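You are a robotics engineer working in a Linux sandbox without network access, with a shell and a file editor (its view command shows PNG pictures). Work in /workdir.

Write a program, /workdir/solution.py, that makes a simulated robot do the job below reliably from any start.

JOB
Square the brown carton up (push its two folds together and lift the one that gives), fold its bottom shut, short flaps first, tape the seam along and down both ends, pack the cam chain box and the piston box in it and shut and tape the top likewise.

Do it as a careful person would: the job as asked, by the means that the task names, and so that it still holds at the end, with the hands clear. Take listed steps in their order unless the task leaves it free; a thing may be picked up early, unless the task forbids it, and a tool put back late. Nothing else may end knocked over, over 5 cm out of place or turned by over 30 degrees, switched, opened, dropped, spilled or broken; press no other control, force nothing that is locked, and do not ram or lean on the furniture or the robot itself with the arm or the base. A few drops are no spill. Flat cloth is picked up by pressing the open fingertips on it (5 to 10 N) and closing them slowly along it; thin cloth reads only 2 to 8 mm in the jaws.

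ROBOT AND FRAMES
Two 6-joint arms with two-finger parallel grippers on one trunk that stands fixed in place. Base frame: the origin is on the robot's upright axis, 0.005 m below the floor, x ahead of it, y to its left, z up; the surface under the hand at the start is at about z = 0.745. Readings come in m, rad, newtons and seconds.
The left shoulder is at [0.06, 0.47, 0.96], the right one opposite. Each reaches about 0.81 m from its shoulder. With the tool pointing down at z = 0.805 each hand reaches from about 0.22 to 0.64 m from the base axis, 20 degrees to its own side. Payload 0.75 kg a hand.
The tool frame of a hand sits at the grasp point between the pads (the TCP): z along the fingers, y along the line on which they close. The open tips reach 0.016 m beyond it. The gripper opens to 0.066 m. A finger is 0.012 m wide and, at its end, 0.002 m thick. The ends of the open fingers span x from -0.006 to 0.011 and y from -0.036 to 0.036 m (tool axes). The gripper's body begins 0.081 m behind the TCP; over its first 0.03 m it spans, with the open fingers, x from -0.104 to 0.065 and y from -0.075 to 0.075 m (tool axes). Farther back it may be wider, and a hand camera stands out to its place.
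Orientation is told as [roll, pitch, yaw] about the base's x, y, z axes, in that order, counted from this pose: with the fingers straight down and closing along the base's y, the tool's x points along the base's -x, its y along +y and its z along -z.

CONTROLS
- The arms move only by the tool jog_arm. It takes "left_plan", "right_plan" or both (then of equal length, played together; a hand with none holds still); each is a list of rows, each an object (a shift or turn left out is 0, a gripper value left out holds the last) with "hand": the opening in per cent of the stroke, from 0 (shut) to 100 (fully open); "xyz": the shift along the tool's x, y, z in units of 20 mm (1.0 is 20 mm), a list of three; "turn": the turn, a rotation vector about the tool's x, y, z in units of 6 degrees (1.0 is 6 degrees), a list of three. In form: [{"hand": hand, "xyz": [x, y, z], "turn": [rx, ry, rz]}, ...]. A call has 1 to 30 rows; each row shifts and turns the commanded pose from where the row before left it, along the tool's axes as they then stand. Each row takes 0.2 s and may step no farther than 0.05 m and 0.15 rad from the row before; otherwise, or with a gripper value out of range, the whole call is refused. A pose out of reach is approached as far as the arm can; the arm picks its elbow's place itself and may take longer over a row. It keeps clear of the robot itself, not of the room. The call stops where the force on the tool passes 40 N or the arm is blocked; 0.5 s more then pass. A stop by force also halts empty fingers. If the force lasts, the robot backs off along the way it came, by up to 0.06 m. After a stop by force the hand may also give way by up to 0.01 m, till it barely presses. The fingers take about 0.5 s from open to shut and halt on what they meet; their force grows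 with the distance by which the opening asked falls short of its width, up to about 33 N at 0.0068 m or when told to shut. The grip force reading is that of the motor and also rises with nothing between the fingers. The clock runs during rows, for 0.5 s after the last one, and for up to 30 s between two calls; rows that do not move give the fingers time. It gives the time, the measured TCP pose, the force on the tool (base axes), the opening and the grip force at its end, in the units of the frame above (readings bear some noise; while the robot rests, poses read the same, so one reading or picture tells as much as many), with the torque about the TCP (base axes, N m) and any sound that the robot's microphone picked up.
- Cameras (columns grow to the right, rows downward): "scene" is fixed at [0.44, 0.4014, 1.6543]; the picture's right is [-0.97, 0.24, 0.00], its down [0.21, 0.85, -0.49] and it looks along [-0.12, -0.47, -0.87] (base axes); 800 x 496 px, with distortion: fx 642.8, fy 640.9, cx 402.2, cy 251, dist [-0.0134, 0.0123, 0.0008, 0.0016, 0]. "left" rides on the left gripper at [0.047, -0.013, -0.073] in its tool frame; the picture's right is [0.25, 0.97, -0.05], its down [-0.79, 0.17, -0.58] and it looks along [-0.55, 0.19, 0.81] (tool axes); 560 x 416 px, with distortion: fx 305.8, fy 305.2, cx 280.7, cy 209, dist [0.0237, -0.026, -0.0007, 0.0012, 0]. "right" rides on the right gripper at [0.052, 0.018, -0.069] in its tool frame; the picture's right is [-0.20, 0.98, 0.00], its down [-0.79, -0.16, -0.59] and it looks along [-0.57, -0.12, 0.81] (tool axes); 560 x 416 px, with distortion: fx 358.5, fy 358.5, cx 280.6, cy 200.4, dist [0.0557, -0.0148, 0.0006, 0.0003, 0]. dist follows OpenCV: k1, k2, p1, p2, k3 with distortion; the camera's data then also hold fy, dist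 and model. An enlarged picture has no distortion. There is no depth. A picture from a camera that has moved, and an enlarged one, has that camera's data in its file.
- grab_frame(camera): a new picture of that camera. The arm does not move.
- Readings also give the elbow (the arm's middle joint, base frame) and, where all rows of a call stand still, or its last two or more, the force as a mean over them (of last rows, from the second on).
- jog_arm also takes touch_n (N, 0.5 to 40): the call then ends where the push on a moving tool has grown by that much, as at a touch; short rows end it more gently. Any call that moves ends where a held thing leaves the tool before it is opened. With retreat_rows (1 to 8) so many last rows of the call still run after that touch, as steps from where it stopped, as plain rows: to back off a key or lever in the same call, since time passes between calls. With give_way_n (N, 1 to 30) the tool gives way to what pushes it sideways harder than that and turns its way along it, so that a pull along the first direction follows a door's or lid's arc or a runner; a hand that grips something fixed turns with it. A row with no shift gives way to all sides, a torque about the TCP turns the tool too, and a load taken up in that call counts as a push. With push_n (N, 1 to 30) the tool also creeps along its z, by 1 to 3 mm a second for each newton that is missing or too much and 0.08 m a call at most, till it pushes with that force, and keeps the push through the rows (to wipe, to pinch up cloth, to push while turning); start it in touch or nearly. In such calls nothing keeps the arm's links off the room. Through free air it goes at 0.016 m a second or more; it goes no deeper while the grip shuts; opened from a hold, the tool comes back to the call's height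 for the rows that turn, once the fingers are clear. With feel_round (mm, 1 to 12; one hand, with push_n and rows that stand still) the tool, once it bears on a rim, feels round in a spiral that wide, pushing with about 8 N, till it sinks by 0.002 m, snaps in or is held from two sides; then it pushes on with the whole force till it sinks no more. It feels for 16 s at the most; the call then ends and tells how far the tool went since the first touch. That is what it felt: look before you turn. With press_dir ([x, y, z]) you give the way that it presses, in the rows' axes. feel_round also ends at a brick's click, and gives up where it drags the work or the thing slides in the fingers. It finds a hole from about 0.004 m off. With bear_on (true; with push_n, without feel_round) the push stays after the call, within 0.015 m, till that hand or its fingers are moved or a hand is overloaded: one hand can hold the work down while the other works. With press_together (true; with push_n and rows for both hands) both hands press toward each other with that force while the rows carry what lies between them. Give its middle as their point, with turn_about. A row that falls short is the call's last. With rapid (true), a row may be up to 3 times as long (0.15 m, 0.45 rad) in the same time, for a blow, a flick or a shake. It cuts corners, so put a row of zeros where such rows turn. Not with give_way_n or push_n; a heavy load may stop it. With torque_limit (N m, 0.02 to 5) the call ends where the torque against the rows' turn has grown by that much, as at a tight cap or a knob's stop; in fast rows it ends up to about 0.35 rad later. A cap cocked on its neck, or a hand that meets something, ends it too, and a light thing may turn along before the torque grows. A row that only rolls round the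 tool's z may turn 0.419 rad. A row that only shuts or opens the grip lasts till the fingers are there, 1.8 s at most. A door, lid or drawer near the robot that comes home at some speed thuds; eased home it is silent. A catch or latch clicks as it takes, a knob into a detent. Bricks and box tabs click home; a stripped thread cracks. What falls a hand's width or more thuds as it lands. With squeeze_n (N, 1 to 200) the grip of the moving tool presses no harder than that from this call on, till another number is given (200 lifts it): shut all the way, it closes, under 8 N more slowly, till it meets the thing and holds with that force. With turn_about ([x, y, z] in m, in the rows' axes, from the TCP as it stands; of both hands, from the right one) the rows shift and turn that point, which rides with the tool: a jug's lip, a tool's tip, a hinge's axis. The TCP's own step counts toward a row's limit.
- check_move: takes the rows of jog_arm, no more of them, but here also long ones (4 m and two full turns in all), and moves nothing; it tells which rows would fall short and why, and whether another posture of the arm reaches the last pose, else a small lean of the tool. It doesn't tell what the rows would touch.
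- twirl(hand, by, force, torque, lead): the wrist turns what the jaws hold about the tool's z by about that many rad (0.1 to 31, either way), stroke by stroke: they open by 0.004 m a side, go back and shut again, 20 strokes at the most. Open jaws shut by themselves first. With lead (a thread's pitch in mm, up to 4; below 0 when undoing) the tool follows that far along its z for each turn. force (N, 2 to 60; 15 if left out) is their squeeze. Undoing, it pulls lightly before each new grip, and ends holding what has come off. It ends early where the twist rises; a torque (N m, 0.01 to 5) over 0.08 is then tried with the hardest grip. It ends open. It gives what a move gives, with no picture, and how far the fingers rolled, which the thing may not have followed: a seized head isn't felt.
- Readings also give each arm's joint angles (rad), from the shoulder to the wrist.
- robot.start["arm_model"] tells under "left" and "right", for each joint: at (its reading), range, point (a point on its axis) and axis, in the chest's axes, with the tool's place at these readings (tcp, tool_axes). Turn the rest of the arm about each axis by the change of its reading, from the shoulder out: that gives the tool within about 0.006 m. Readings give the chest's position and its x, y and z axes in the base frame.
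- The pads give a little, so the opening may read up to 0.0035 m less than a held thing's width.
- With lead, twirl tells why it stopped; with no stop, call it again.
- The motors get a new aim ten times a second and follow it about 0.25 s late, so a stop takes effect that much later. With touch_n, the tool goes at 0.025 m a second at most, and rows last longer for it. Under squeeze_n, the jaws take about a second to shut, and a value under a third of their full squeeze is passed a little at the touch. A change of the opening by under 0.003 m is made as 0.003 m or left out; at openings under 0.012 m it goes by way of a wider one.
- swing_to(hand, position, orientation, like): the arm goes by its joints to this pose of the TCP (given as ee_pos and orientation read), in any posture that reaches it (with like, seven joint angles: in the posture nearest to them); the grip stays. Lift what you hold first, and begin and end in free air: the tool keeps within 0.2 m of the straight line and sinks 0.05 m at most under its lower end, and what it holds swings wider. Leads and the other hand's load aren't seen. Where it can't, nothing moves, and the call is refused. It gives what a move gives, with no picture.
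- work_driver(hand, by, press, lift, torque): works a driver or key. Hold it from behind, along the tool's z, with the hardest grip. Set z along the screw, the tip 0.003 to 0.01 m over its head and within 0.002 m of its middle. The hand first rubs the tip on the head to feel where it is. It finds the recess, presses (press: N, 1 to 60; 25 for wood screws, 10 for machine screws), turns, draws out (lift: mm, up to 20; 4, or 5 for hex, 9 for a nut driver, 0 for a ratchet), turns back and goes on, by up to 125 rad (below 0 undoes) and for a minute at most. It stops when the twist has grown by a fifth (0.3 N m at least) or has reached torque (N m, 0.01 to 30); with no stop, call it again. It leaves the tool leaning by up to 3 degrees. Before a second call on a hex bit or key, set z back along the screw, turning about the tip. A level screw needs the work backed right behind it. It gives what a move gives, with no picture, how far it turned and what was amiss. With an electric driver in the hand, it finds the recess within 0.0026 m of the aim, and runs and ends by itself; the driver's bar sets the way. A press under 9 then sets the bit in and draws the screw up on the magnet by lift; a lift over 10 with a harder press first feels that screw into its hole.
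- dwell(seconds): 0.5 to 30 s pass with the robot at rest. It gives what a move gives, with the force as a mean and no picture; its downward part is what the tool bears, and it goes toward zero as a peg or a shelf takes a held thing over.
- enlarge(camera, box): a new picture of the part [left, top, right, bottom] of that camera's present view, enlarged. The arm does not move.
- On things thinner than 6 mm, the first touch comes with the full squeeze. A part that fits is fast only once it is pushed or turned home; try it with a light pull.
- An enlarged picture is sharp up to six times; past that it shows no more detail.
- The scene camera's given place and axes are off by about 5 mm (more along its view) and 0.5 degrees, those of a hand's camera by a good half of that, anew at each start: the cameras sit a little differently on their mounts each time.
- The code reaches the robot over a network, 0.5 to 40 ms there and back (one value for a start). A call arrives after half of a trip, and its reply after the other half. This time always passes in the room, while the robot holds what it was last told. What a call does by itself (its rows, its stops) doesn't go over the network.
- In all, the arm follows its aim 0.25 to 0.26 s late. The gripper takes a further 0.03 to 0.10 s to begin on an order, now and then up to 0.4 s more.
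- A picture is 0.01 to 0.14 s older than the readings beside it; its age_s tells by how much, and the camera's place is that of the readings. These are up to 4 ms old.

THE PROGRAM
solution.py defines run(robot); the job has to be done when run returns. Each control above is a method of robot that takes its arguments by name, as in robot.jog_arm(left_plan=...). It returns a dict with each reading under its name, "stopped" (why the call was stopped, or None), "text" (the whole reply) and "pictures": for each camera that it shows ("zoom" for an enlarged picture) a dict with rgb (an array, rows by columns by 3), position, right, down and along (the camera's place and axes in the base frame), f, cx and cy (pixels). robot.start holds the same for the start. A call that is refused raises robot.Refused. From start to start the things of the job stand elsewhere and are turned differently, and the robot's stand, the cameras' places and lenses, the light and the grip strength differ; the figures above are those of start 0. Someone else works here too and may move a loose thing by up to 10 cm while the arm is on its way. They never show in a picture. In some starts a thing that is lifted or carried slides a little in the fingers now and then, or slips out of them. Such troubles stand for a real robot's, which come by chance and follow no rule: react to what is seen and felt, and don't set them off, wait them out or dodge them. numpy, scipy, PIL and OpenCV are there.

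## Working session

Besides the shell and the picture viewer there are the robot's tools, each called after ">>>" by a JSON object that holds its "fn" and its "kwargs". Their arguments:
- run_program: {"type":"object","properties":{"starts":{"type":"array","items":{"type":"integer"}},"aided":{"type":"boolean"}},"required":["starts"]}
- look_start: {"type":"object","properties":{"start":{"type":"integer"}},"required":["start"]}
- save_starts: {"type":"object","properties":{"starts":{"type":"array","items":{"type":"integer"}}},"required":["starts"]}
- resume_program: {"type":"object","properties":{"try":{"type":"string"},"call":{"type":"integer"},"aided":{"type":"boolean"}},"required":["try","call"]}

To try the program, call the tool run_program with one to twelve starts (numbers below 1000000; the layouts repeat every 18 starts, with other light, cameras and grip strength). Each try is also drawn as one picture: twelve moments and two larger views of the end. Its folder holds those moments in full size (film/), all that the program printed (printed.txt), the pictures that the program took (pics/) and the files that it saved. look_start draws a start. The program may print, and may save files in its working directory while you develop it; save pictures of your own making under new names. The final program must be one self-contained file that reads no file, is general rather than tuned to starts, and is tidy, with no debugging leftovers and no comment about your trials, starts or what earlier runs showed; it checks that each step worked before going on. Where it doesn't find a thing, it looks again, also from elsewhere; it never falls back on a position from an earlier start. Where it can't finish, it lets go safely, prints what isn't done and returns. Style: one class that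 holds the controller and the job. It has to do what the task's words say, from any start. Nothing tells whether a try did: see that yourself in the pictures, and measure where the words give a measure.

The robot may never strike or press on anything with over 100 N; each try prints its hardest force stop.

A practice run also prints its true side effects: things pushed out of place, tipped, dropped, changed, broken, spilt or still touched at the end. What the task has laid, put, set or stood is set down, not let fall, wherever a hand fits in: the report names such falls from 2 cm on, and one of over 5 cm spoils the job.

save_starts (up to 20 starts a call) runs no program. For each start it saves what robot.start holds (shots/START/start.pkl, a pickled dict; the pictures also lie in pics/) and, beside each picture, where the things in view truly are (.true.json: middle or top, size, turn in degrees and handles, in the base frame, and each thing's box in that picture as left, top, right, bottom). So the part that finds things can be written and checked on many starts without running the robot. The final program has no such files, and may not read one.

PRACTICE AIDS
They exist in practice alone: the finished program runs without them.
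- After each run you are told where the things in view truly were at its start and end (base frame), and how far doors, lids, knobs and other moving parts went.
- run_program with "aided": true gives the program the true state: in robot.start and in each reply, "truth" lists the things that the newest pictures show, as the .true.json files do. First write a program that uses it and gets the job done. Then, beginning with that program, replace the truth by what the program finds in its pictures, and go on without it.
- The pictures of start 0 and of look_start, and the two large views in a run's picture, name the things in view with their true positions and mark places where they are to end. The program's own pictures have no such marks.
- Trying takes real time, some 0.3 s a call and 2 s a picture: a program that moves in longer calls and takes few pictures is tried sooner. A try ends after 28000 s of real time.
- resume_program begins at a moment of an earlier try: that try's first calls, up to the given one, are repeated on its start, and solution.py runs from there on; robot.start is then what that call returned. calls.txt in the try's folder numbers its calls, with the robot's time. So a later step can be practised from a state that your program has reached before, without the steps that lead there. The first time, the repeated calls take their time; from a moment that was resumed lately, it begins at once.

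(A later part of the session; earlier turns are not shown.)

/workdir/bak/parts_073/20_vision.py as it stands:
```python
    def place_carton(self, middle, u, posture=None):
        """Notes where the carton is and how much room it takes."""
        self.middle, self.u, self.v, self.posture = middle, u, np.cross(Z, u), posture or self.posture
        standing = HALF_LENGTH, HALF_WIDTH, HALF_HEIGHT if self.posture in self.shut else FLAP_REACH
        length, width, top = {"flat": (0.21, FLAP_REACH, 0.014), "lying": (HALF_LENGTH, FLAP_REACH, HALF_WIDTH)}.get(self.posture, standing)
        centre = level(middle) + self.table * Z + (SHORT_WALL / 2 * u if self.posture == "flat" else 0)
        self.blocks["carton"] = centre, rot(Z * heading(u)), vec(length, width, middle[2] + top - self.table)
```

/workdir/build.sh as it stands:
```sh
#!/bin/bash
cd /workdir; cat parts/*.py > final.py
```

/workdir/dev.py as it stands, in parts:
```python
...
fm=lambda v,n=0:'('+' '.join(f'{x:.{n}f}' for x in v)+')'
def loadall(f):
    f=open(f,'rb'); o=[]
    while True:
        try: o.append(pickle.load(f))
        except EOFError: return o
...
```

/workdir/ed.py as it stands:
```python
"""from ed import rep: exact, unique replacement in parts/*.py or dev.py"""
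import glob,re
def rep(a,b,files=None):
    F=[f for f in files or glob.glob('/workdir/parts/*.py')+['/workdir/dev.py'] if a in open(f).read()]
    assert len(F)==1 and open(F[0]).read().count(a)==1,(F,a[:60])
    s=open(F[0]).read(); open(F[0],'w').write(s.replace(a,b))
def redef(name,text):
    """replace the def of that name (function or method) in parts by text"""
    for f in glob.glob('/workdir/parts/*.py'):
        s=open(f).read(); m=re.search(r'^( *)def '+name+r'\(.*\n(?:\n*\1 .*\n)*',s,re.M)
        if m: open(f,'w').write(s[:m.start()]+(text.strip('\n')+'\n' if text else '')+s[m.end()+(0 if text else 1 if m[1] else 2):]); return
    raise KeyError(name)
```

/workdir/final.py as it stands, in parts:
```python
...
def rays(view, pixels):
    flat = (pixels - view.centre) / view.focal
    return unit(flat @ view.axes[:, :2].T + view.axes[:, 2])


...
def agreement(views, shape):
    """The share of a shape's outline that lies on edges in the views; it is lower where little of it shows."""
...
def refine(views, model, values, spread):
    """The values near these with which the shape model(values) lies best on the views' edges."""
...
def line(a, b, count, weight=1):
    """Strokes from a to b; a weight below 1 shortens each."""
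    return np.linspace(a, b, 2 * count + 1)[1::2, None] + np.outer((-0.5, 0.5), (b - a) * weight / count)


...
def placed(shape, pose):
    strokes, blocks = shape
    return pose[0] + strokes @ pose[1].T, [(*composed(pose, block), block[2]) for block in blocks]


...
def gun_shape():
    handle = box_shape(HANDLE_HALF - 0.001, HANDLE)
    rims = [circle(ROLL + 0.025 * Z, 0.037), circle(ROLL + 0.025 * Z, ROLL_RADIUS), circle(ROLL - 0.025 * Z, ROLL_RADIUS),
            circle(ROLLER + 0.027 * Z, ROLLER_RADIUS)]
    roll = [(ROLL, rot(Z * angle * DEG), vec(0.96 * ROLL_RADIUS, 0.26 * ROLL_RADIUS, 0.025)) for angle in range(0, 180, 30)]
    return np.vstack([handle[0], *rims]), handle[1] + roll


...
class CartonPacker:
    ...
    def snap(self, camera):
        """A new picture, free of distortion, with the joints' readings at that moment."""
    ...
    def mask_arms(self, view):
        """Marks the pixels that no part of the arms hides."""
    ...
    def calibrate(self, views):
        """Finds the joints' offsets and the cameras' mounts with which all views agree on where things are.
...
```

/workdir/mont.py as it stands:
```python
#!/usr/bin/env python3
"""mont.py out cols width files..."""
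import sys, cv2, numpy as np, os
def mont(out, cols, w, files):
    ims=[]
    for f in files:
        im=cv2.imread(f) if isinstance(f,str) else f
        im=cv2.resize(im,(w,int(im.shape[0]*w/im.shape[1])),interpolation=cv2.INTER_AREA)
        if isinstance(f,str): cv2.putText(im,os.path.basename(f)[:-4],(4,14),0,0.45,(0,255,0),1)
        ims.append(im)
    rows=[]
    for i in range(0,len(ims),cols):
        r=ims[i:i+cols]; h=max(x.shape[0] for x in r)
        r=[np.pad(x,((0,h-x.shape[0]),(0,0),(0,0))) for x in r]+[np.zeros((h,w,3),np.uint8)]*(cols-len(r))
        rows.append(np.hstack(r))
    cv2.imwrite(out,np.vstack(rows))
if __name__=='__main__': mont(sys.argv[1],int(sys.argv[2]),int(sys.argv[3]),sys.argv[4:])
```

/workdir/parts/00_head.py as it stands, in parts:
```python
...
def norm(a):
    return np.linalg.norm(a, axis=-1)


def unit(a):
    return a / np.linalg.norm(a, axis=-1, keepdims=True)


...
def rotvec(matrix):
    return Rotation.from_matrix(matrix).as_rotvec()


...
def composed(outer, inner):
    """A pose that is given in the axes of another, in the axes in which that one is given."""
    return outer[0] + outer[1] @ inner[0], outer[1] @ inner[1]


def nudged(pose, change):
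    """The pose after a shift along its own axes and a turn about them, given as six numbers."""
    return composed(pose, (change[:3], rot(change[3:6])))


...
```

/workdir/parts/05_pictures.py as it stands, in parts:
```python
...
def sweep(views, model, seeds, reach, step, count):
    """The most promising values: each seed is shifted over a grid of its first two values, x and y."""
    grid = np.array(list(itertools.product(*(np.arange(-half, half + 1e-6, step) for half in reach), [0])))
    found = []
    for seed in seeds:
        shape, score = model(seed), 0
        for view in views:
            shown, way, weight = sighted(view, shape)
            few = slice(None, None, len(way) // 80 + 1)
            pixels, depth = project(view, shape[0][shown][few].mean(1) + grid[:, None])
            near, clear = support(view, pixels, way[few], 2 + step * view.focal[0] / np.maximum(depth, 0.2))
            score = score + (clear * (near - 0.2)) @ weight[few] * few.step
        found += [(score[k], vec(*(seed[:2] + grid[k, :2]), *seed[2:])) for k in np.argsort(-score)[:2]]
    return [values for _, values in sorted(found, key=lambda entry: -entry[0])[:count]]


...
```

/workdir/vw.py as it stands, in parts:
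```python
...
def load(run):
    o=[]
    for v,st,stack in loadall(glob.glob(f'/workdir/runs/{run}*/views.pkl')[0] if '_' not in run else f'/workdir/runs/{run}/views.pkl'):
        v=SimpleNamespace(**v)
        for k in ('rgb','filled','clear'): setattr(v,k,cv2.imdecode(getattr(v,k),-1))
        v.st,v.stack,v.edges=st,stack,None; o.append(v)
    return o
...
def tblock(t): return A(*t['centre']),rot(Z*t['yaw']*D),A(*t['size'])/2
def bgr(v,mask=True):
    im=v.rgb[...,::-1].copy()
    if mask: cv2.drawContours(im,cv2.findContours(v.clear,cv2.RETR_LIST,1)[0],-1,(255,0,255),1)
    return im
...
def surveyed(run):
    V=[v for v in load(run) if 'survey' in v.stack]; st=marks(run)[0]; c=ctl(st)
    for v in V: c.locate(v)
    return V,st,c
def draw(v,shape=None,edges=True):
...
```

View /workdir/view/a.png

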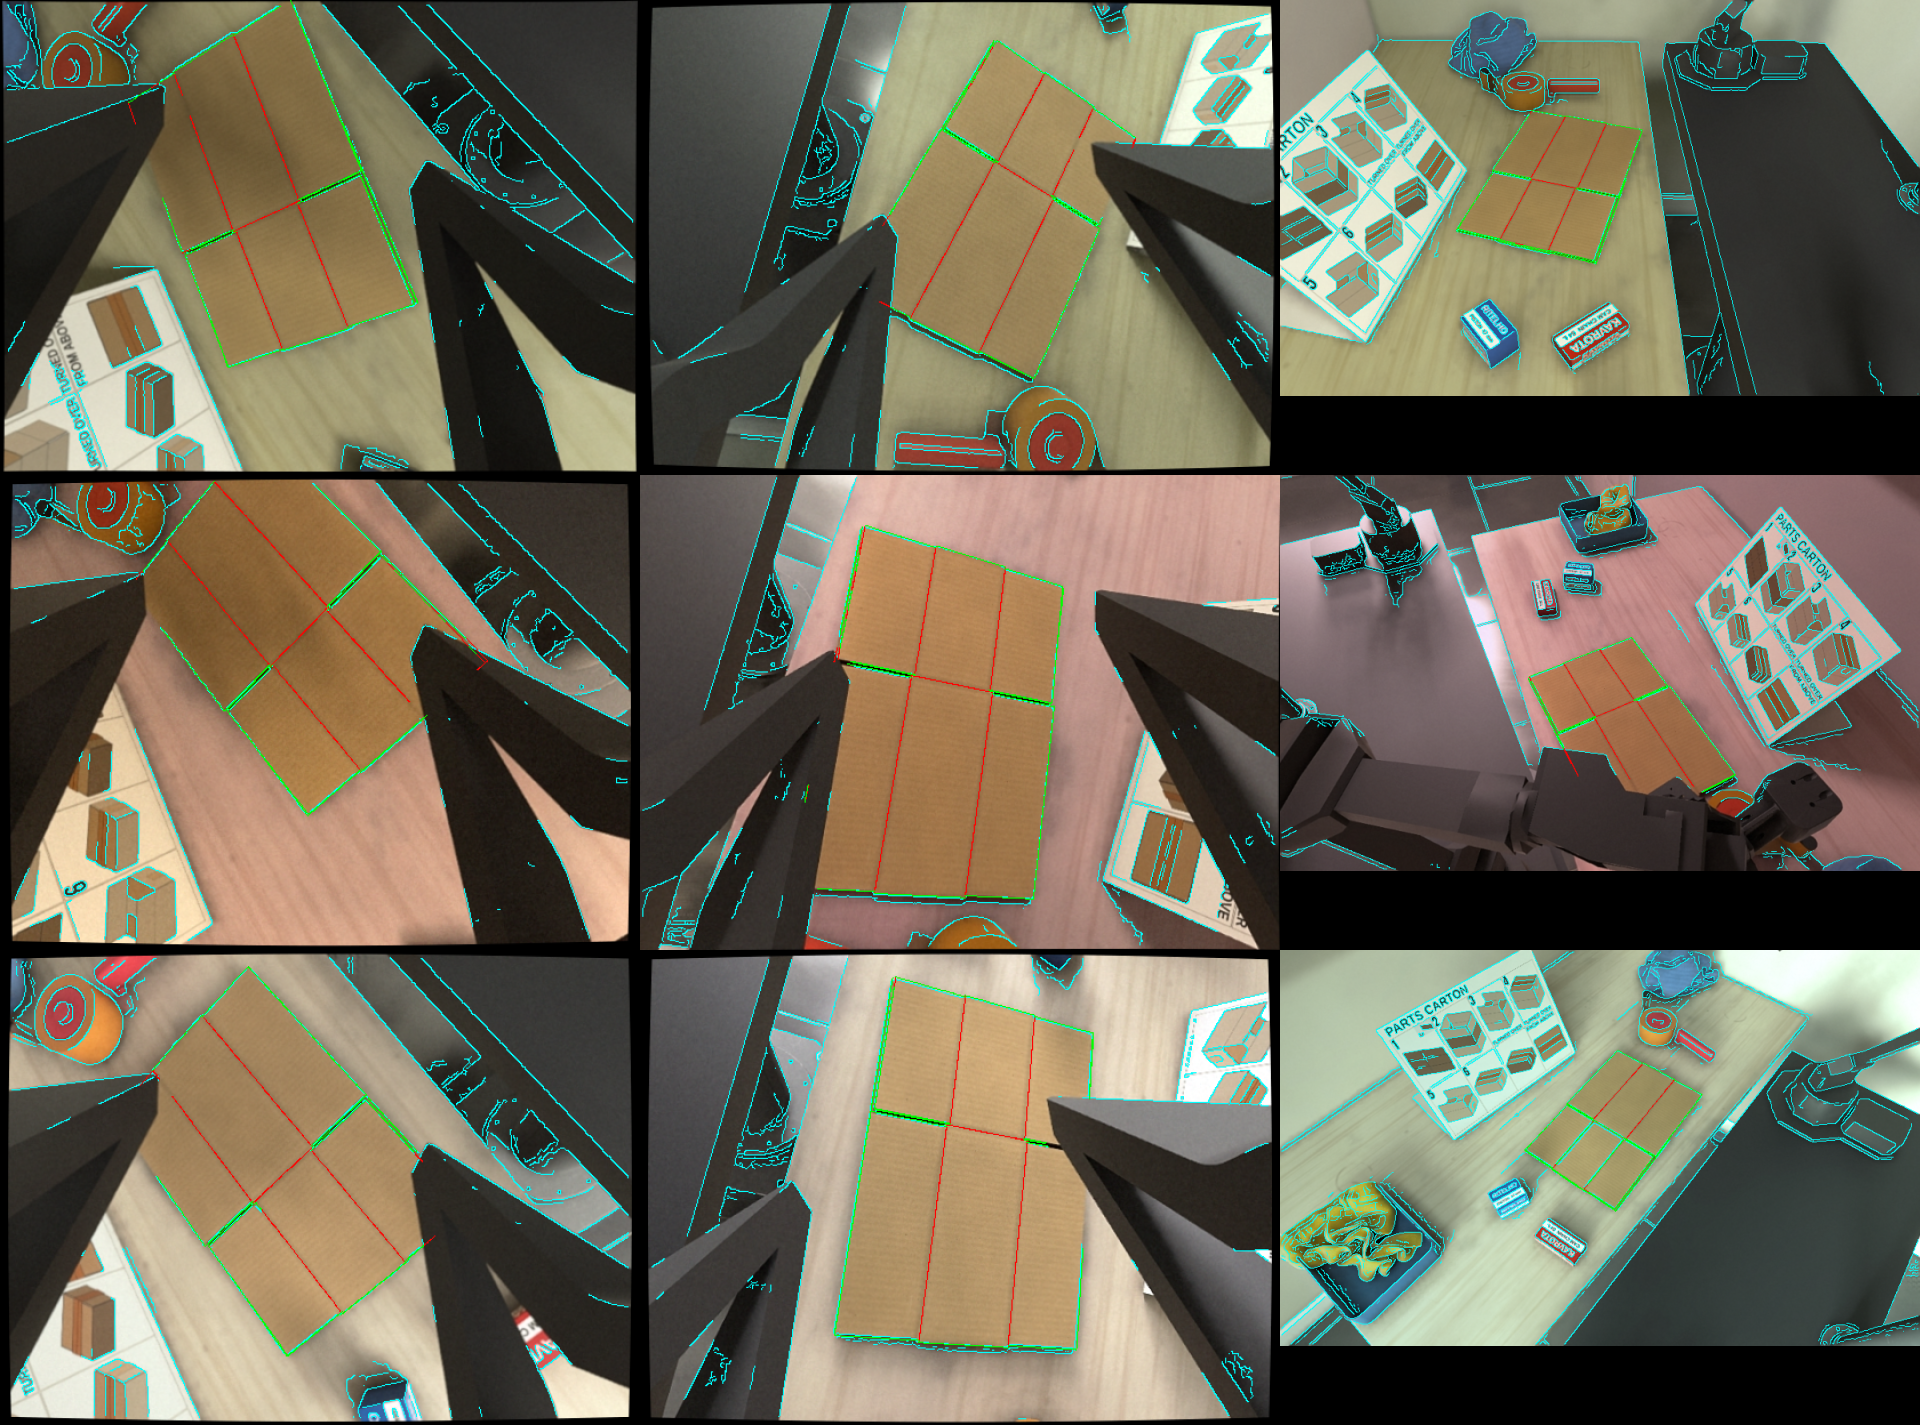

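```bash
cd /workdir && python3 - <<'E'
from ed import *
rep("    grid = np.array(list(itertools.product(*(np.arange(-half, half + 1e-6, step) for half in reach), [0])))\n","    shifts = np.arange(-reach, reach + 1e-6, step)\n    grid = np.array(list(itertools.product(shifts, shifts, [0])))\n")
E
python3 t_survey.py 074_start12 074_start14 074_start5
```

```text
074_start12 5 cal 359.00 3s carton 0.91 2s leaf 0.57 2s gun 0.81 0s cam 0.89 0s pis 0.87 1s | gauge (-5 -0 -6) 0.0 gun (1 -0 1) 0.8 (0 0 0) cam (1 0 0) -0.3 (-1 -1 -1) pis (-1 2 1) -0.5 (-2 -3 1) 
074_start14 5 cal 380.00 2s carton 0.68 2s leaf 0.64 2s gun 0.91 0s cam 0.83 0s pis 0.88 1s | gauge (2 -0 0) 0.1 gun (0 0 1) 0.3 (0 0 0) cam (2 -5 -1) -0.4 (-9 -4 -3) pis (1 0 -0) -0.4 (-2 -1 -1) 
074_start5 5 cal 395.00 2s carton 0.94 2s leaf 0.58 2s gun 0.86 0s cam 0.71 0s pis 0.92 1s | gauge (-0 -0 1) 0.2 gun (1 1 1) 0.7 (0 0 0) cam (0 -2 1) -0.2 (-1 -1 0) pis (-1 -1 2) 0.1 (-1 -2 2) 
```

```bash
cd /workdir && cat > t_grip0.py <<'E'
from vw import *
def gviews():
    V,st,c=surveyed('074_start14'); o=[]
    for _,pic,rp,op,g in loadall('runs/073_start14/grips.pkl'):
        class Rb:
            def grab_frame(camera): return {'pictures':{'right':pic}}
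        c.robot=Rb; c.reply['right_opening']=op; v=c.snap('right'); v.eye,v.axes=c.mount['right']; v.clear=cv2.erode(v.filled//255,np.ones((7,7)),borderValue=0); v.g=g; v.op=op; o.append(v)
    return o
E
python3 - <<'E'
from t_grip0 import *
G=gviews(); print(G[0].eye,G[0].axes)
for v in G: print(fm((v.g[0]+v.g[1]@GUN_GRIP)*1e3,1),fm(rotvec(v.g[1]@GUN_IN_TOOL)/D,1),v.op)
ims=[]
for i in (0,7,12):
    v=G[i]; ims.append(draw(v,placed(gun_shape(),v.g)))
V,st,c=surveyed('074_start12'); ims.append(cv2.resize(bgr(V[14],False)[:260,20:370],None,fx=2,fy=2))
V,st,c=surveyed('074_start5'); ims.append(bgr(V[14],False))
V,st,c=surveyed('074_start14'); ims.append(bgr(V[10],False))
mont('view/a.png',3,640,ims)
E
```

```text
[ 0.05    0.0085 -0.0699] [[-0.218  -0.7449 -0.6306]
 [ 0.9753 -0.1891 -0.1139]
 [-0.0344 -0.6399  0.7677]]
(8.6 0.8 -4.6) (-0.0 -2.5 0.6) 0.0219
(8.6 -0.9 -5.6) (0.0 -2.7 -1.2) 0.0221
(8.7 -0.8 -5.2) (0.1 -3.8 -2.9) 0.0222
(9.2 -1.0 -5.3) (0.3 -5.2 -6.0) 0.023
(10.9 -1.5 -4.9) (0.4 -5.8 -8.2) 0.0237
(13.0 3.4 -3.7) (0.1 -12.4 -0.7) 0.0218
(12.0 3.1 -4.0) (-0.0 -11.8 0.1) 0.0218
(9.1 3.2 -4.0) (-0.1 -11.6 1.0) 0.0218
(10.2 4.1 -3.8) (-0.4 -11.6 4.2) 0.0226
(9.8 3.9 -3.9) (-0.4 -11.1 4.3) 0.0226
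(10.5 4.2 -4.4) (-0.8 -11.0 8.3) 0.0235
(10.2 5.4 -4.4) (-1.0 -10.0 11.6) 0.0245
(10.1 6.0 -4.8) (-1.0 -8.3 14.3) 0.0254
(10.1 6.4 -4.9) (-1.1 -7.5 16.0) 0.0262
(11.6 6.5 -4.8) (-1.1 -7.4 16.2) 0.0262
```

View /workdir/view/a.png

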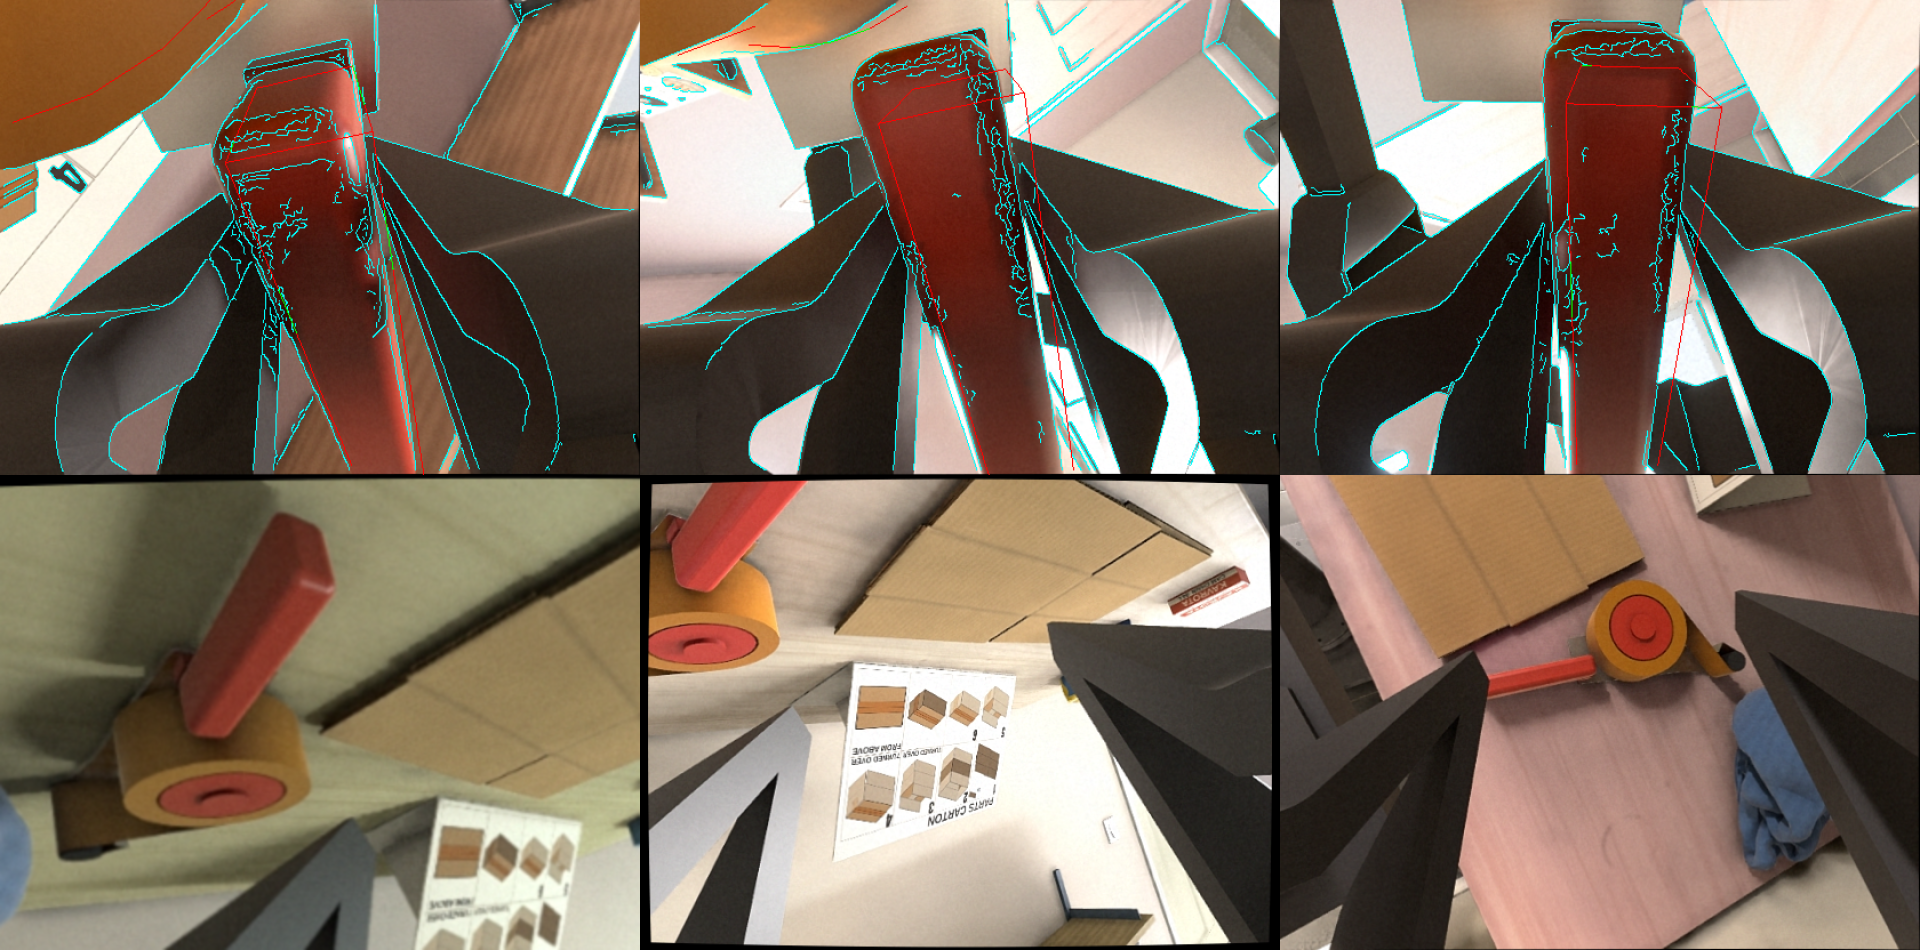

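```bash
cd /workdir && cat > t_geo.py <<'E'
from t_grip0 import *
def rounded(middle,half,r,eye):
    S=[]
    for axis,a,b in itertools.product(range(3),(-1,1),(-1,1)):
        signs=np.roll([(-1,a,b),(1,a,b)],axis,1); p,q=middle+(half-r)*signs; out=signs.mean(0)
        n=unit(np.cross(q-p,p-eye)); n*=np.sign(n@out); S.append(line(p,q,(40,12,12)[axis],(n*out).min()>-.05)+r*n)
    return np.vstack(S)
def handle(g,eye):
    x0,x1,y0,y1,z0,z1,r,px,py0,py1=g; mid=A(x0+x1,y0+y1,z0+z1)/2; half=A(x1-x0,y1-y0,z1-z0)/2; z=-.027
    P=[A(-.015,py1,z),A(px,py1,z),A(px,py0,z),A(0,py0,z)]
    return np.vstack([rounded(mid,half,r,eye),*[line(a,b,14) for a,b in zip(P,P[1:])]]),[(mid,np.eye(3),half-r*.5)]+gun_shape()[1][1:]
g0=A(-.1535,-.0285,-.0285,-.0065,-.018,.018,.004,-.058,-.029,.008)
if __name__=='__main__':
  for n in (12,14,5):
    V=load(f'074_start{n}'); st=V[-1].st; c=ctl(st)
    for v in V: c.mask_arms(v)
    c.calibrate(V); b=tblock(TT(st,'gun')); W=[v for v in V if norm(v.eye-b[0])<.65]
    rims=gun_shape()[0][120:],gun_shape()[1]; ch=np.zeros(6)
    for k in (1,.3): ch=refine(W,lambda ch:placed(rims,nudged(b,ch)),ch,k*A(.006,.006,.006,0,0,0))
    b=nudged(b,ch); W2=[]
    print(n,fm(ch*1e3,1),len(W))
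    for v in W:
        ch=refine([v],lambda ch:placed(rims,nudged(b,ch)),np.zeros(6),A(.001,.001,0,0,0,0)); bb=nudged(b,ch); e=(v.eye-bb[0])@bb[1]
        if agreement([v],placed(rims,bb))<.6: continue
        m=lambda g:placed(handle(g,e),bb); g=refine([v],m,g0,A(2,2,2,2,0,0,0,2,2,2)*1e-3); print('  ',fm(e,2),fm(g*1e3,1),'%.2f'%agreement([v],m(g)))
  G=gviews(); g=g0.copy(); home=np.zeros(3),GUN_IN_TOOL
  pose=lambda ch:composed(nudged(home,ch),(-GUN_GRIP,np.eye(3)))
  mod=lambda g,ch:placed(handle(g,(G[0].eye-pose(ch)[0])@pose(ch)[1]),pose(ch))
  C=[np.r_[.010,0,0,rotvec(GUN_IN_TOOL@v.g[1])] for v in G]; sp=A(.003,.001,.003,.03,.05,.05)
  for it in range(6):
    R=[refine([v],lambda p:mod(p[6:],p[:6]),np.r_[ch,g],np.r_[sp*(1 if it<2 else .4),A(0,0,0,0,0,1,1,1.5,1.5,1.5)*1e-3*(it>0)]) for v,ch in zip(G,C)]
    g=np.median([r[6:] for r in R],0); C=[refine([v],lambda ch:mod(g,ch),r[:6],sp*.4) for v,r in zip(G,R)]; print(fm(g*1e3,1),np.mean([agreement([v],mod(g,ch)) for v,ch in zip(G,C)]))
  for v,ch in zip(G,C): print(fm(ch[:3]*1e3,1),fm(ch[3:]/D,1),fm(rotvec(GUN_IN_TOOL@v.g[1])/D,1),fm((composed(pose(ch),(ROLLER,np.eye(3)))[0]-v.g[0]-v.g[1]@ROLLER)*1e3),'%.2f'%agreement([v],mod(g,ch)))
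  mont('view/a.png',3,560,[draw(G[i],mod(g,C[i]),False) for i in (0,7,12)])
E
python3 t_geo.py
```

```text
12 (-4.6 -0.2 -6.0 0.0 0.0 0.0) 9
   (-0.10 0.56 0.28) (-153.7 -28.6 -28.9 -6.0 -18.0 18.0 4.0 -57.7 -29.8 10.1) 0.05
   (-0.20 0.18 0.42) (-151.9 -22.2 -27.9 -8.9 -18.0 18.0 4.0 -56.6 -31.4 11.3) 0.64
   (-0.20 -0.07 0.42) (-150.8 -24.5 -25.2 -7.4 -18.0 18.0 4.0 -57.0 -23.8 -0.5) 0.83
   (-0.10 0.07 0.27) (-153.5 -28.7 -28.3 -6.5 -18.0 18.0 4.0 -58.1 -29.1 8.2) 0.00
   (-0.30 -0.13 0.18) (-151.5 -24.7 -25.9 -7.5 -18.0 18.0 4.0 -57.7 -20.8 5.9) 0.79
   (-0.10 0.09 0.37) (-153.5 -28.7 -28.3 -6.5 -18.0 18.0 4.0 -58.1 -29.1 8.2) 0.00
14 (1.9 0.1 1.4 0.0 0.0 0.0) 8
   (-0.19 0.17 0.42) (-153.5 -28.7 -28.3 -6.5 -18.0 18.0 4.0 -58.1 -29.1 8.2) 0.00
   (-0.12 -0.07 0.42) (-152.6 -23.1 -25.8 -7.8 -18.0 18.0 4.0 -56.8 -24.1 -0.8) 0.81
   (-0.21 -0.15 0.17) (-152.5 -19.3 -26.6 -9.4 -18.0 18.0 4.0 -55.4 -34.1 9.8) 0.76
5 (-1.7 0.6 2.0 0.0 0.0 0.0) 7
   (-0.19 -0.06 0.43) (-150.3 -25.7 -27.2 -8.1 -18.0 18.0 4.0 -59.5 -26.0 -2.6) 0.82
   (-0.28 -0.13 0.18) (-152.7 -22.2 -27.2 -9.6 -18.0 18.0 4.0 -54.9 -20.9 8.4) 0.80
(-153.5 -28.5 -28.5 -6.5 -18.0 18.0 4.0 -58.0 -29.0 8.0) 0.7275409955826821
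(-153.5 -28.5 -28.5 -6.5 -18.0 17.9 4.5 -57.9 -28.5 8.4) 0.73903599129026
(-153.5 -28.5 -28.5 -6.5 -18.0 18.0 4.7 -58.3 -28.7 8.6) 0.7430134886238479
(-153.5 -28.5 -28.5 -6.5 -18.0 18.1 4.7 -58.1 -28.6 8.6) 0.7389081760754347
(-153.5 -28.5 -28.5 -6.5 -18.0 18.2 4.8 -58.4 -28.6 8.9) 0.7418119548672888
(-153.5 -28.5 -28.5 -6.5 -18.0 18.4 4.9 -58.6 -28.8 9.0) 0.7422096166801898
(10.3 1.2 2.6) (-3.2 1.5 -0.3) (-0.0 2.5 -0.6) (2 -3 -3) 0.78
(10.6 1.4 1.9) (-3.1 2.5 1.5) (0.0 2.7 1.2) (2 -2 1) 0.73
(11.6 1.2 4.3) (-1.3 1.9 2.8) (0.1 3.8 2.9) (3 -0 -6) 0.76
(0.8 1.1 1.4) (-2.3 4.2 6.2) (0.3 5.2 6.0) (-8 -1 -0) 0.73
(14.7 0.5 7.7) (3.3 4.8 7.9) (0.4 5.8 8.2) (4 2 -5) 0.76
(13.0 0.2 -1.5) (-2.0 14.0 1.4) (0.1 12.4 0.7) (-1 -5 9) 0.83
(12.8 -0.1 -0.6) (-2.0 13.6 0.7) (-0.0 11.8 -0.1) (0 -5 9) 0.83
(11.7 -0.2 -0.7) (-2.2 12.7 -0.5) (-0.1 11.6 -1.0) (2 -4 7) 0.80
(13.1 -1.6 -0.4) (-4.5 13.1 -3.4) (-0.4 11.6 -4.2) (3 -4 6) 0.82
(0.4 -0.8 2.0) (-5.4 9.7 -3.5) (-0.4 11.1 -4.3) (-8 -5 -6) 0.78
(-1.3 -1.2 3.7) (-7.1 12.7 -6.9) (-0.8 11.0 -8.3) (-11 -6 2) 0.78
(2.1 -0.8 2.7) (-2.9 9.8 -10.9) (-1.0 10.0 -11.6) (-7 -6 -1) 0.53
(16.4 -2.3 -0.9) (9.0 9.2 -15.0) (-1.0 8.3 -14.3) (4 -4 18) 0.74
(0.0 1.0 1.8) (6.7 8.6 -17.0) (-1.1 7.5 -16.0) (-12 -6 14) 0.56
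(16.7 -4.1 -3.8) (8.7 5.0 -16.6) (-1.1 7.4 -16.2) (5 -3 11) 0.72
```

View /workdir/view/a.png

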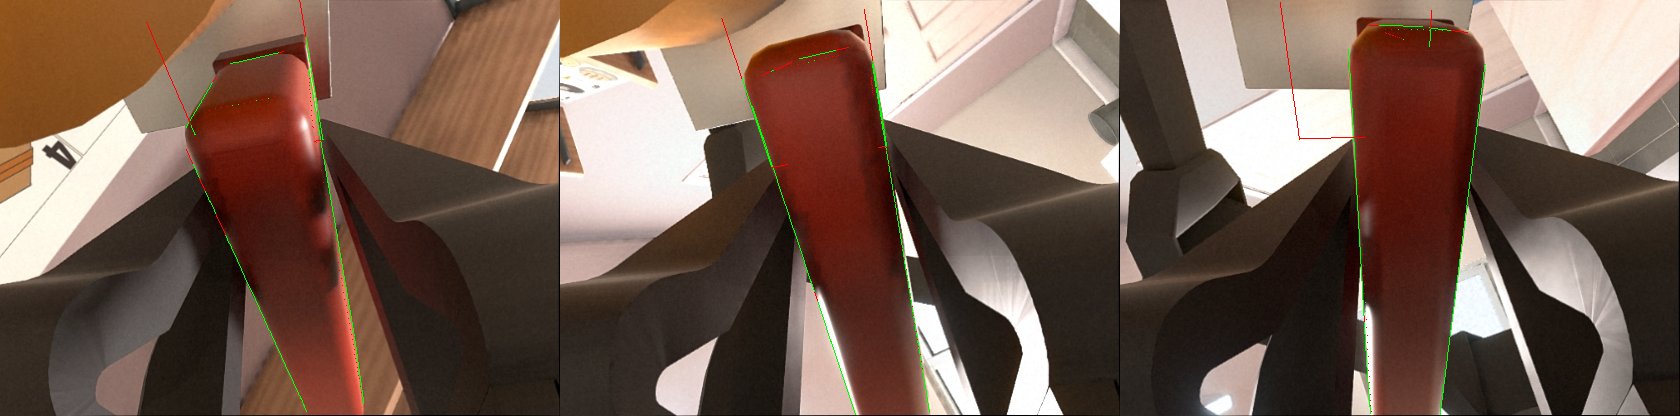

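```bash
cd /workdir && python3 - <<'E'
from t_geo import *
G=gviews(); home=np.zeros(3),GUN_IN_TOOL
pose=lambda ch:composed(nudged(home,ch),(-GUN_GRIP,np.eye(3)))
for i,ch,px in ((0,A(8,1.2,2,-3.2,2,-.3),[(146,132),(127,93),(331,97),(329,0),(216,62),(305,35)]),(7,A(9,-.2,0,-2.2,12,-.5),[(140,129),(103,50),(327,86),(324,0)]),(12,A(10,-2.3,0,4,9,-15),[(126,87),(106,0),(351,0),(237,18),(332,19)])):
    v=G[i]; p,R=pose(ch*A(1e-3,1e-3,1e-3,D,D,D)); e=(v.eye-p)@R; d=rays(v,np.array(px,float))@R
    print(*[fm((e+r*(-.027-e[2])/r[2])[:2]*1e3,1) for r in d])
mod=lambda g,ch:placed(handle(g,(G[0].eye-pose(ch)[0])@pose(ch)[1]),pose(ch))
g=g0.copy(); g[1]=-.0235; g[6:]=.005,-.0435,-.031,.0185
C=[np.r_[.008,0,0,rotvec(GUN_IN_TOOL@v.g[1])] for v in G]; sp=A(.002,.001,.002,.04,.03,.03)
for it in range(7):
    R=[refine([v],lambda p:mod(p[6:],p[:6]),np.r_[ch,g],np.r_[sp*(1 if it<2 else .4),A(0,0,0,0,.7,.7,.7,1.5,1.5,1.5)*1e-3*(it>0)]) for v,ch in zip(G,C)]
    g=np.median([r[6:] for r in R],0); C=[max((refine([v],lambda ch:mod(g,ch),r[:6]+A(0,0,0,k,0,0),sp*.7) for k in (-.06,0,.06)),key=lambda ch:agreement([v],mod(g,ch))) for v,r in zip(G,R)]; print(fm(g*1e3,1),np.mean([agreement([v],mod(g,ch)) for v,ch in zip(G,C)]))
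for v,ch in zip(G,C): print(fm(ch[:3]*1e3,1),fm(ch[3:]/D,1),fm(rotvec(GUN_IN_TOOL@v.g[1])/D,1),fm((composed(pose(ch),(ROLLER,np.eye(3)))[0]-v.g[0]-v.g[1]@ROLLER)*1e3),'%.2f'%agreement([v],mod(g,ch)))
mont('view/a.png',3,560,[draw(G[i],mod(g,C[i]),False) for i in (0,7,12)])
E
```

```text
(-43.2 23.6) (-31.0 23.2) (-43.9 -33.1) (-20.5 -35.7) (-28.3 -4.5) (-26.8 -28.8)
(-39.6 27.2) (-16.5 28.2) (-38.6 -31.6) (-17.7 -34.1)
(-39.0 25.4) (-18.6 25.9) (-16.5 -34.9) (-21.5 -5.6) (-20.9 -30.4)
(-153.5 -23.5 -28.5 -6.5 -18.0 18.0 5.0 -43.5 -31.0 18.5) 0.6965066053450774
(-153.5 -23.5 -28.5 -6.5 -17.8 17.9 5.2 -42.3 -31.3 19.4) 0.7279101079709874
(-153.5 -23.5 -28.5 -6.5 -17.7 18.0 5.5 -41.6 -31.4 20.3) 0.7424065081346797
(-153.5 -23.5 -28.5 -6.5 -17.6 17.8 5.6 -41.4 -31.0 21.0) 0.7655351861355719
(-153.5 -23.5 -28.5 -6.5 -17.7 18.0 6.0 -41.3 -30.4 21.6) 0.7631311399802456
(-153.5 -23.5 -28.5 -6.5 -17.6 18.1 6.4 -41.4 -30.6 22.2) 0.7621110755280102
(-153.5 -23.5 -28.5 -6.5 -17.5 18.2 6.5 -41.4 -30.7 22.4) 0.7646276546428997
(7.4 0.9 5.2) (-1.4 1.7 -0.5) (-0.0 2.5 -0.6) (-1 -2 -4) 0.80
(6.0 2.6 2.3) (-1.3 0.9 0.9) (0.0 2.7 1.2) (-3 -1 -3) 0.72
(8.1 1.0 5.8) (-1.3 2.2 2.9) (0.1 3.8 2.9) (-0 -0 -6) 0.77
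(6.3 2.3 -1.8) (-11.9 2.3 5.9) (0.3 5.2 6.0) (-2 -1 -7) 0.77
(9.1 1.5 4.8) (0.3 4.5 8.0) (0.4 5.8 8.2) (-2 1 -4) 0.78
(12.1 1.2 1.0) (3.6 13.6 0.5) (0.1 12.4 0.7) (-2 -5 9) 0.73
(11.1 0.2 -1.5) (-5.2 13.2 1.0) (-0.0 11.8 -0.1) (-1 -6 7) 0.78
(10.3 0.4 -3.7) (-7.5 12.6 0.2) (-0.1 11.6 -1.0) (2 -6 7) 0.76
(12.2 -1.6 2.3) (-3.9 12.4 -3.6) (-0.4 11.6 -4.2) (2 -3 2) 0.79
(12.0 -1.7 2.2) (-4.6 12.1 -3.8) (-0.4 11.1 -4.3) (2 -3 2) 0.72
(12.6 -3.0 2.0) (-7.2 12.9 -7.0) (-0.8 11.0 -8.3) (3 -4 4) 0.71
(11.9 0.7 -5.9) (20.4 9.1 -13.3) (-1.0 10.0 -11.6) (-1 -8 27) 0.75
(13.1 -2.2 -0.9) (9.1 10.4 -15.5) (-1.0 8.3 -14.3) (-0 -3 22) 0.82
(6.5 -1.3 -1.2) (10.4 8.4 -17.3) (-1.1 7.5 -16.0) (-6 -4 20) 0.71
(11.6 -2.9 -4.5) (12.0 6.9 -17.5) (-1.1 7.4 -16.2) (-2 -3 21) 0.88
```

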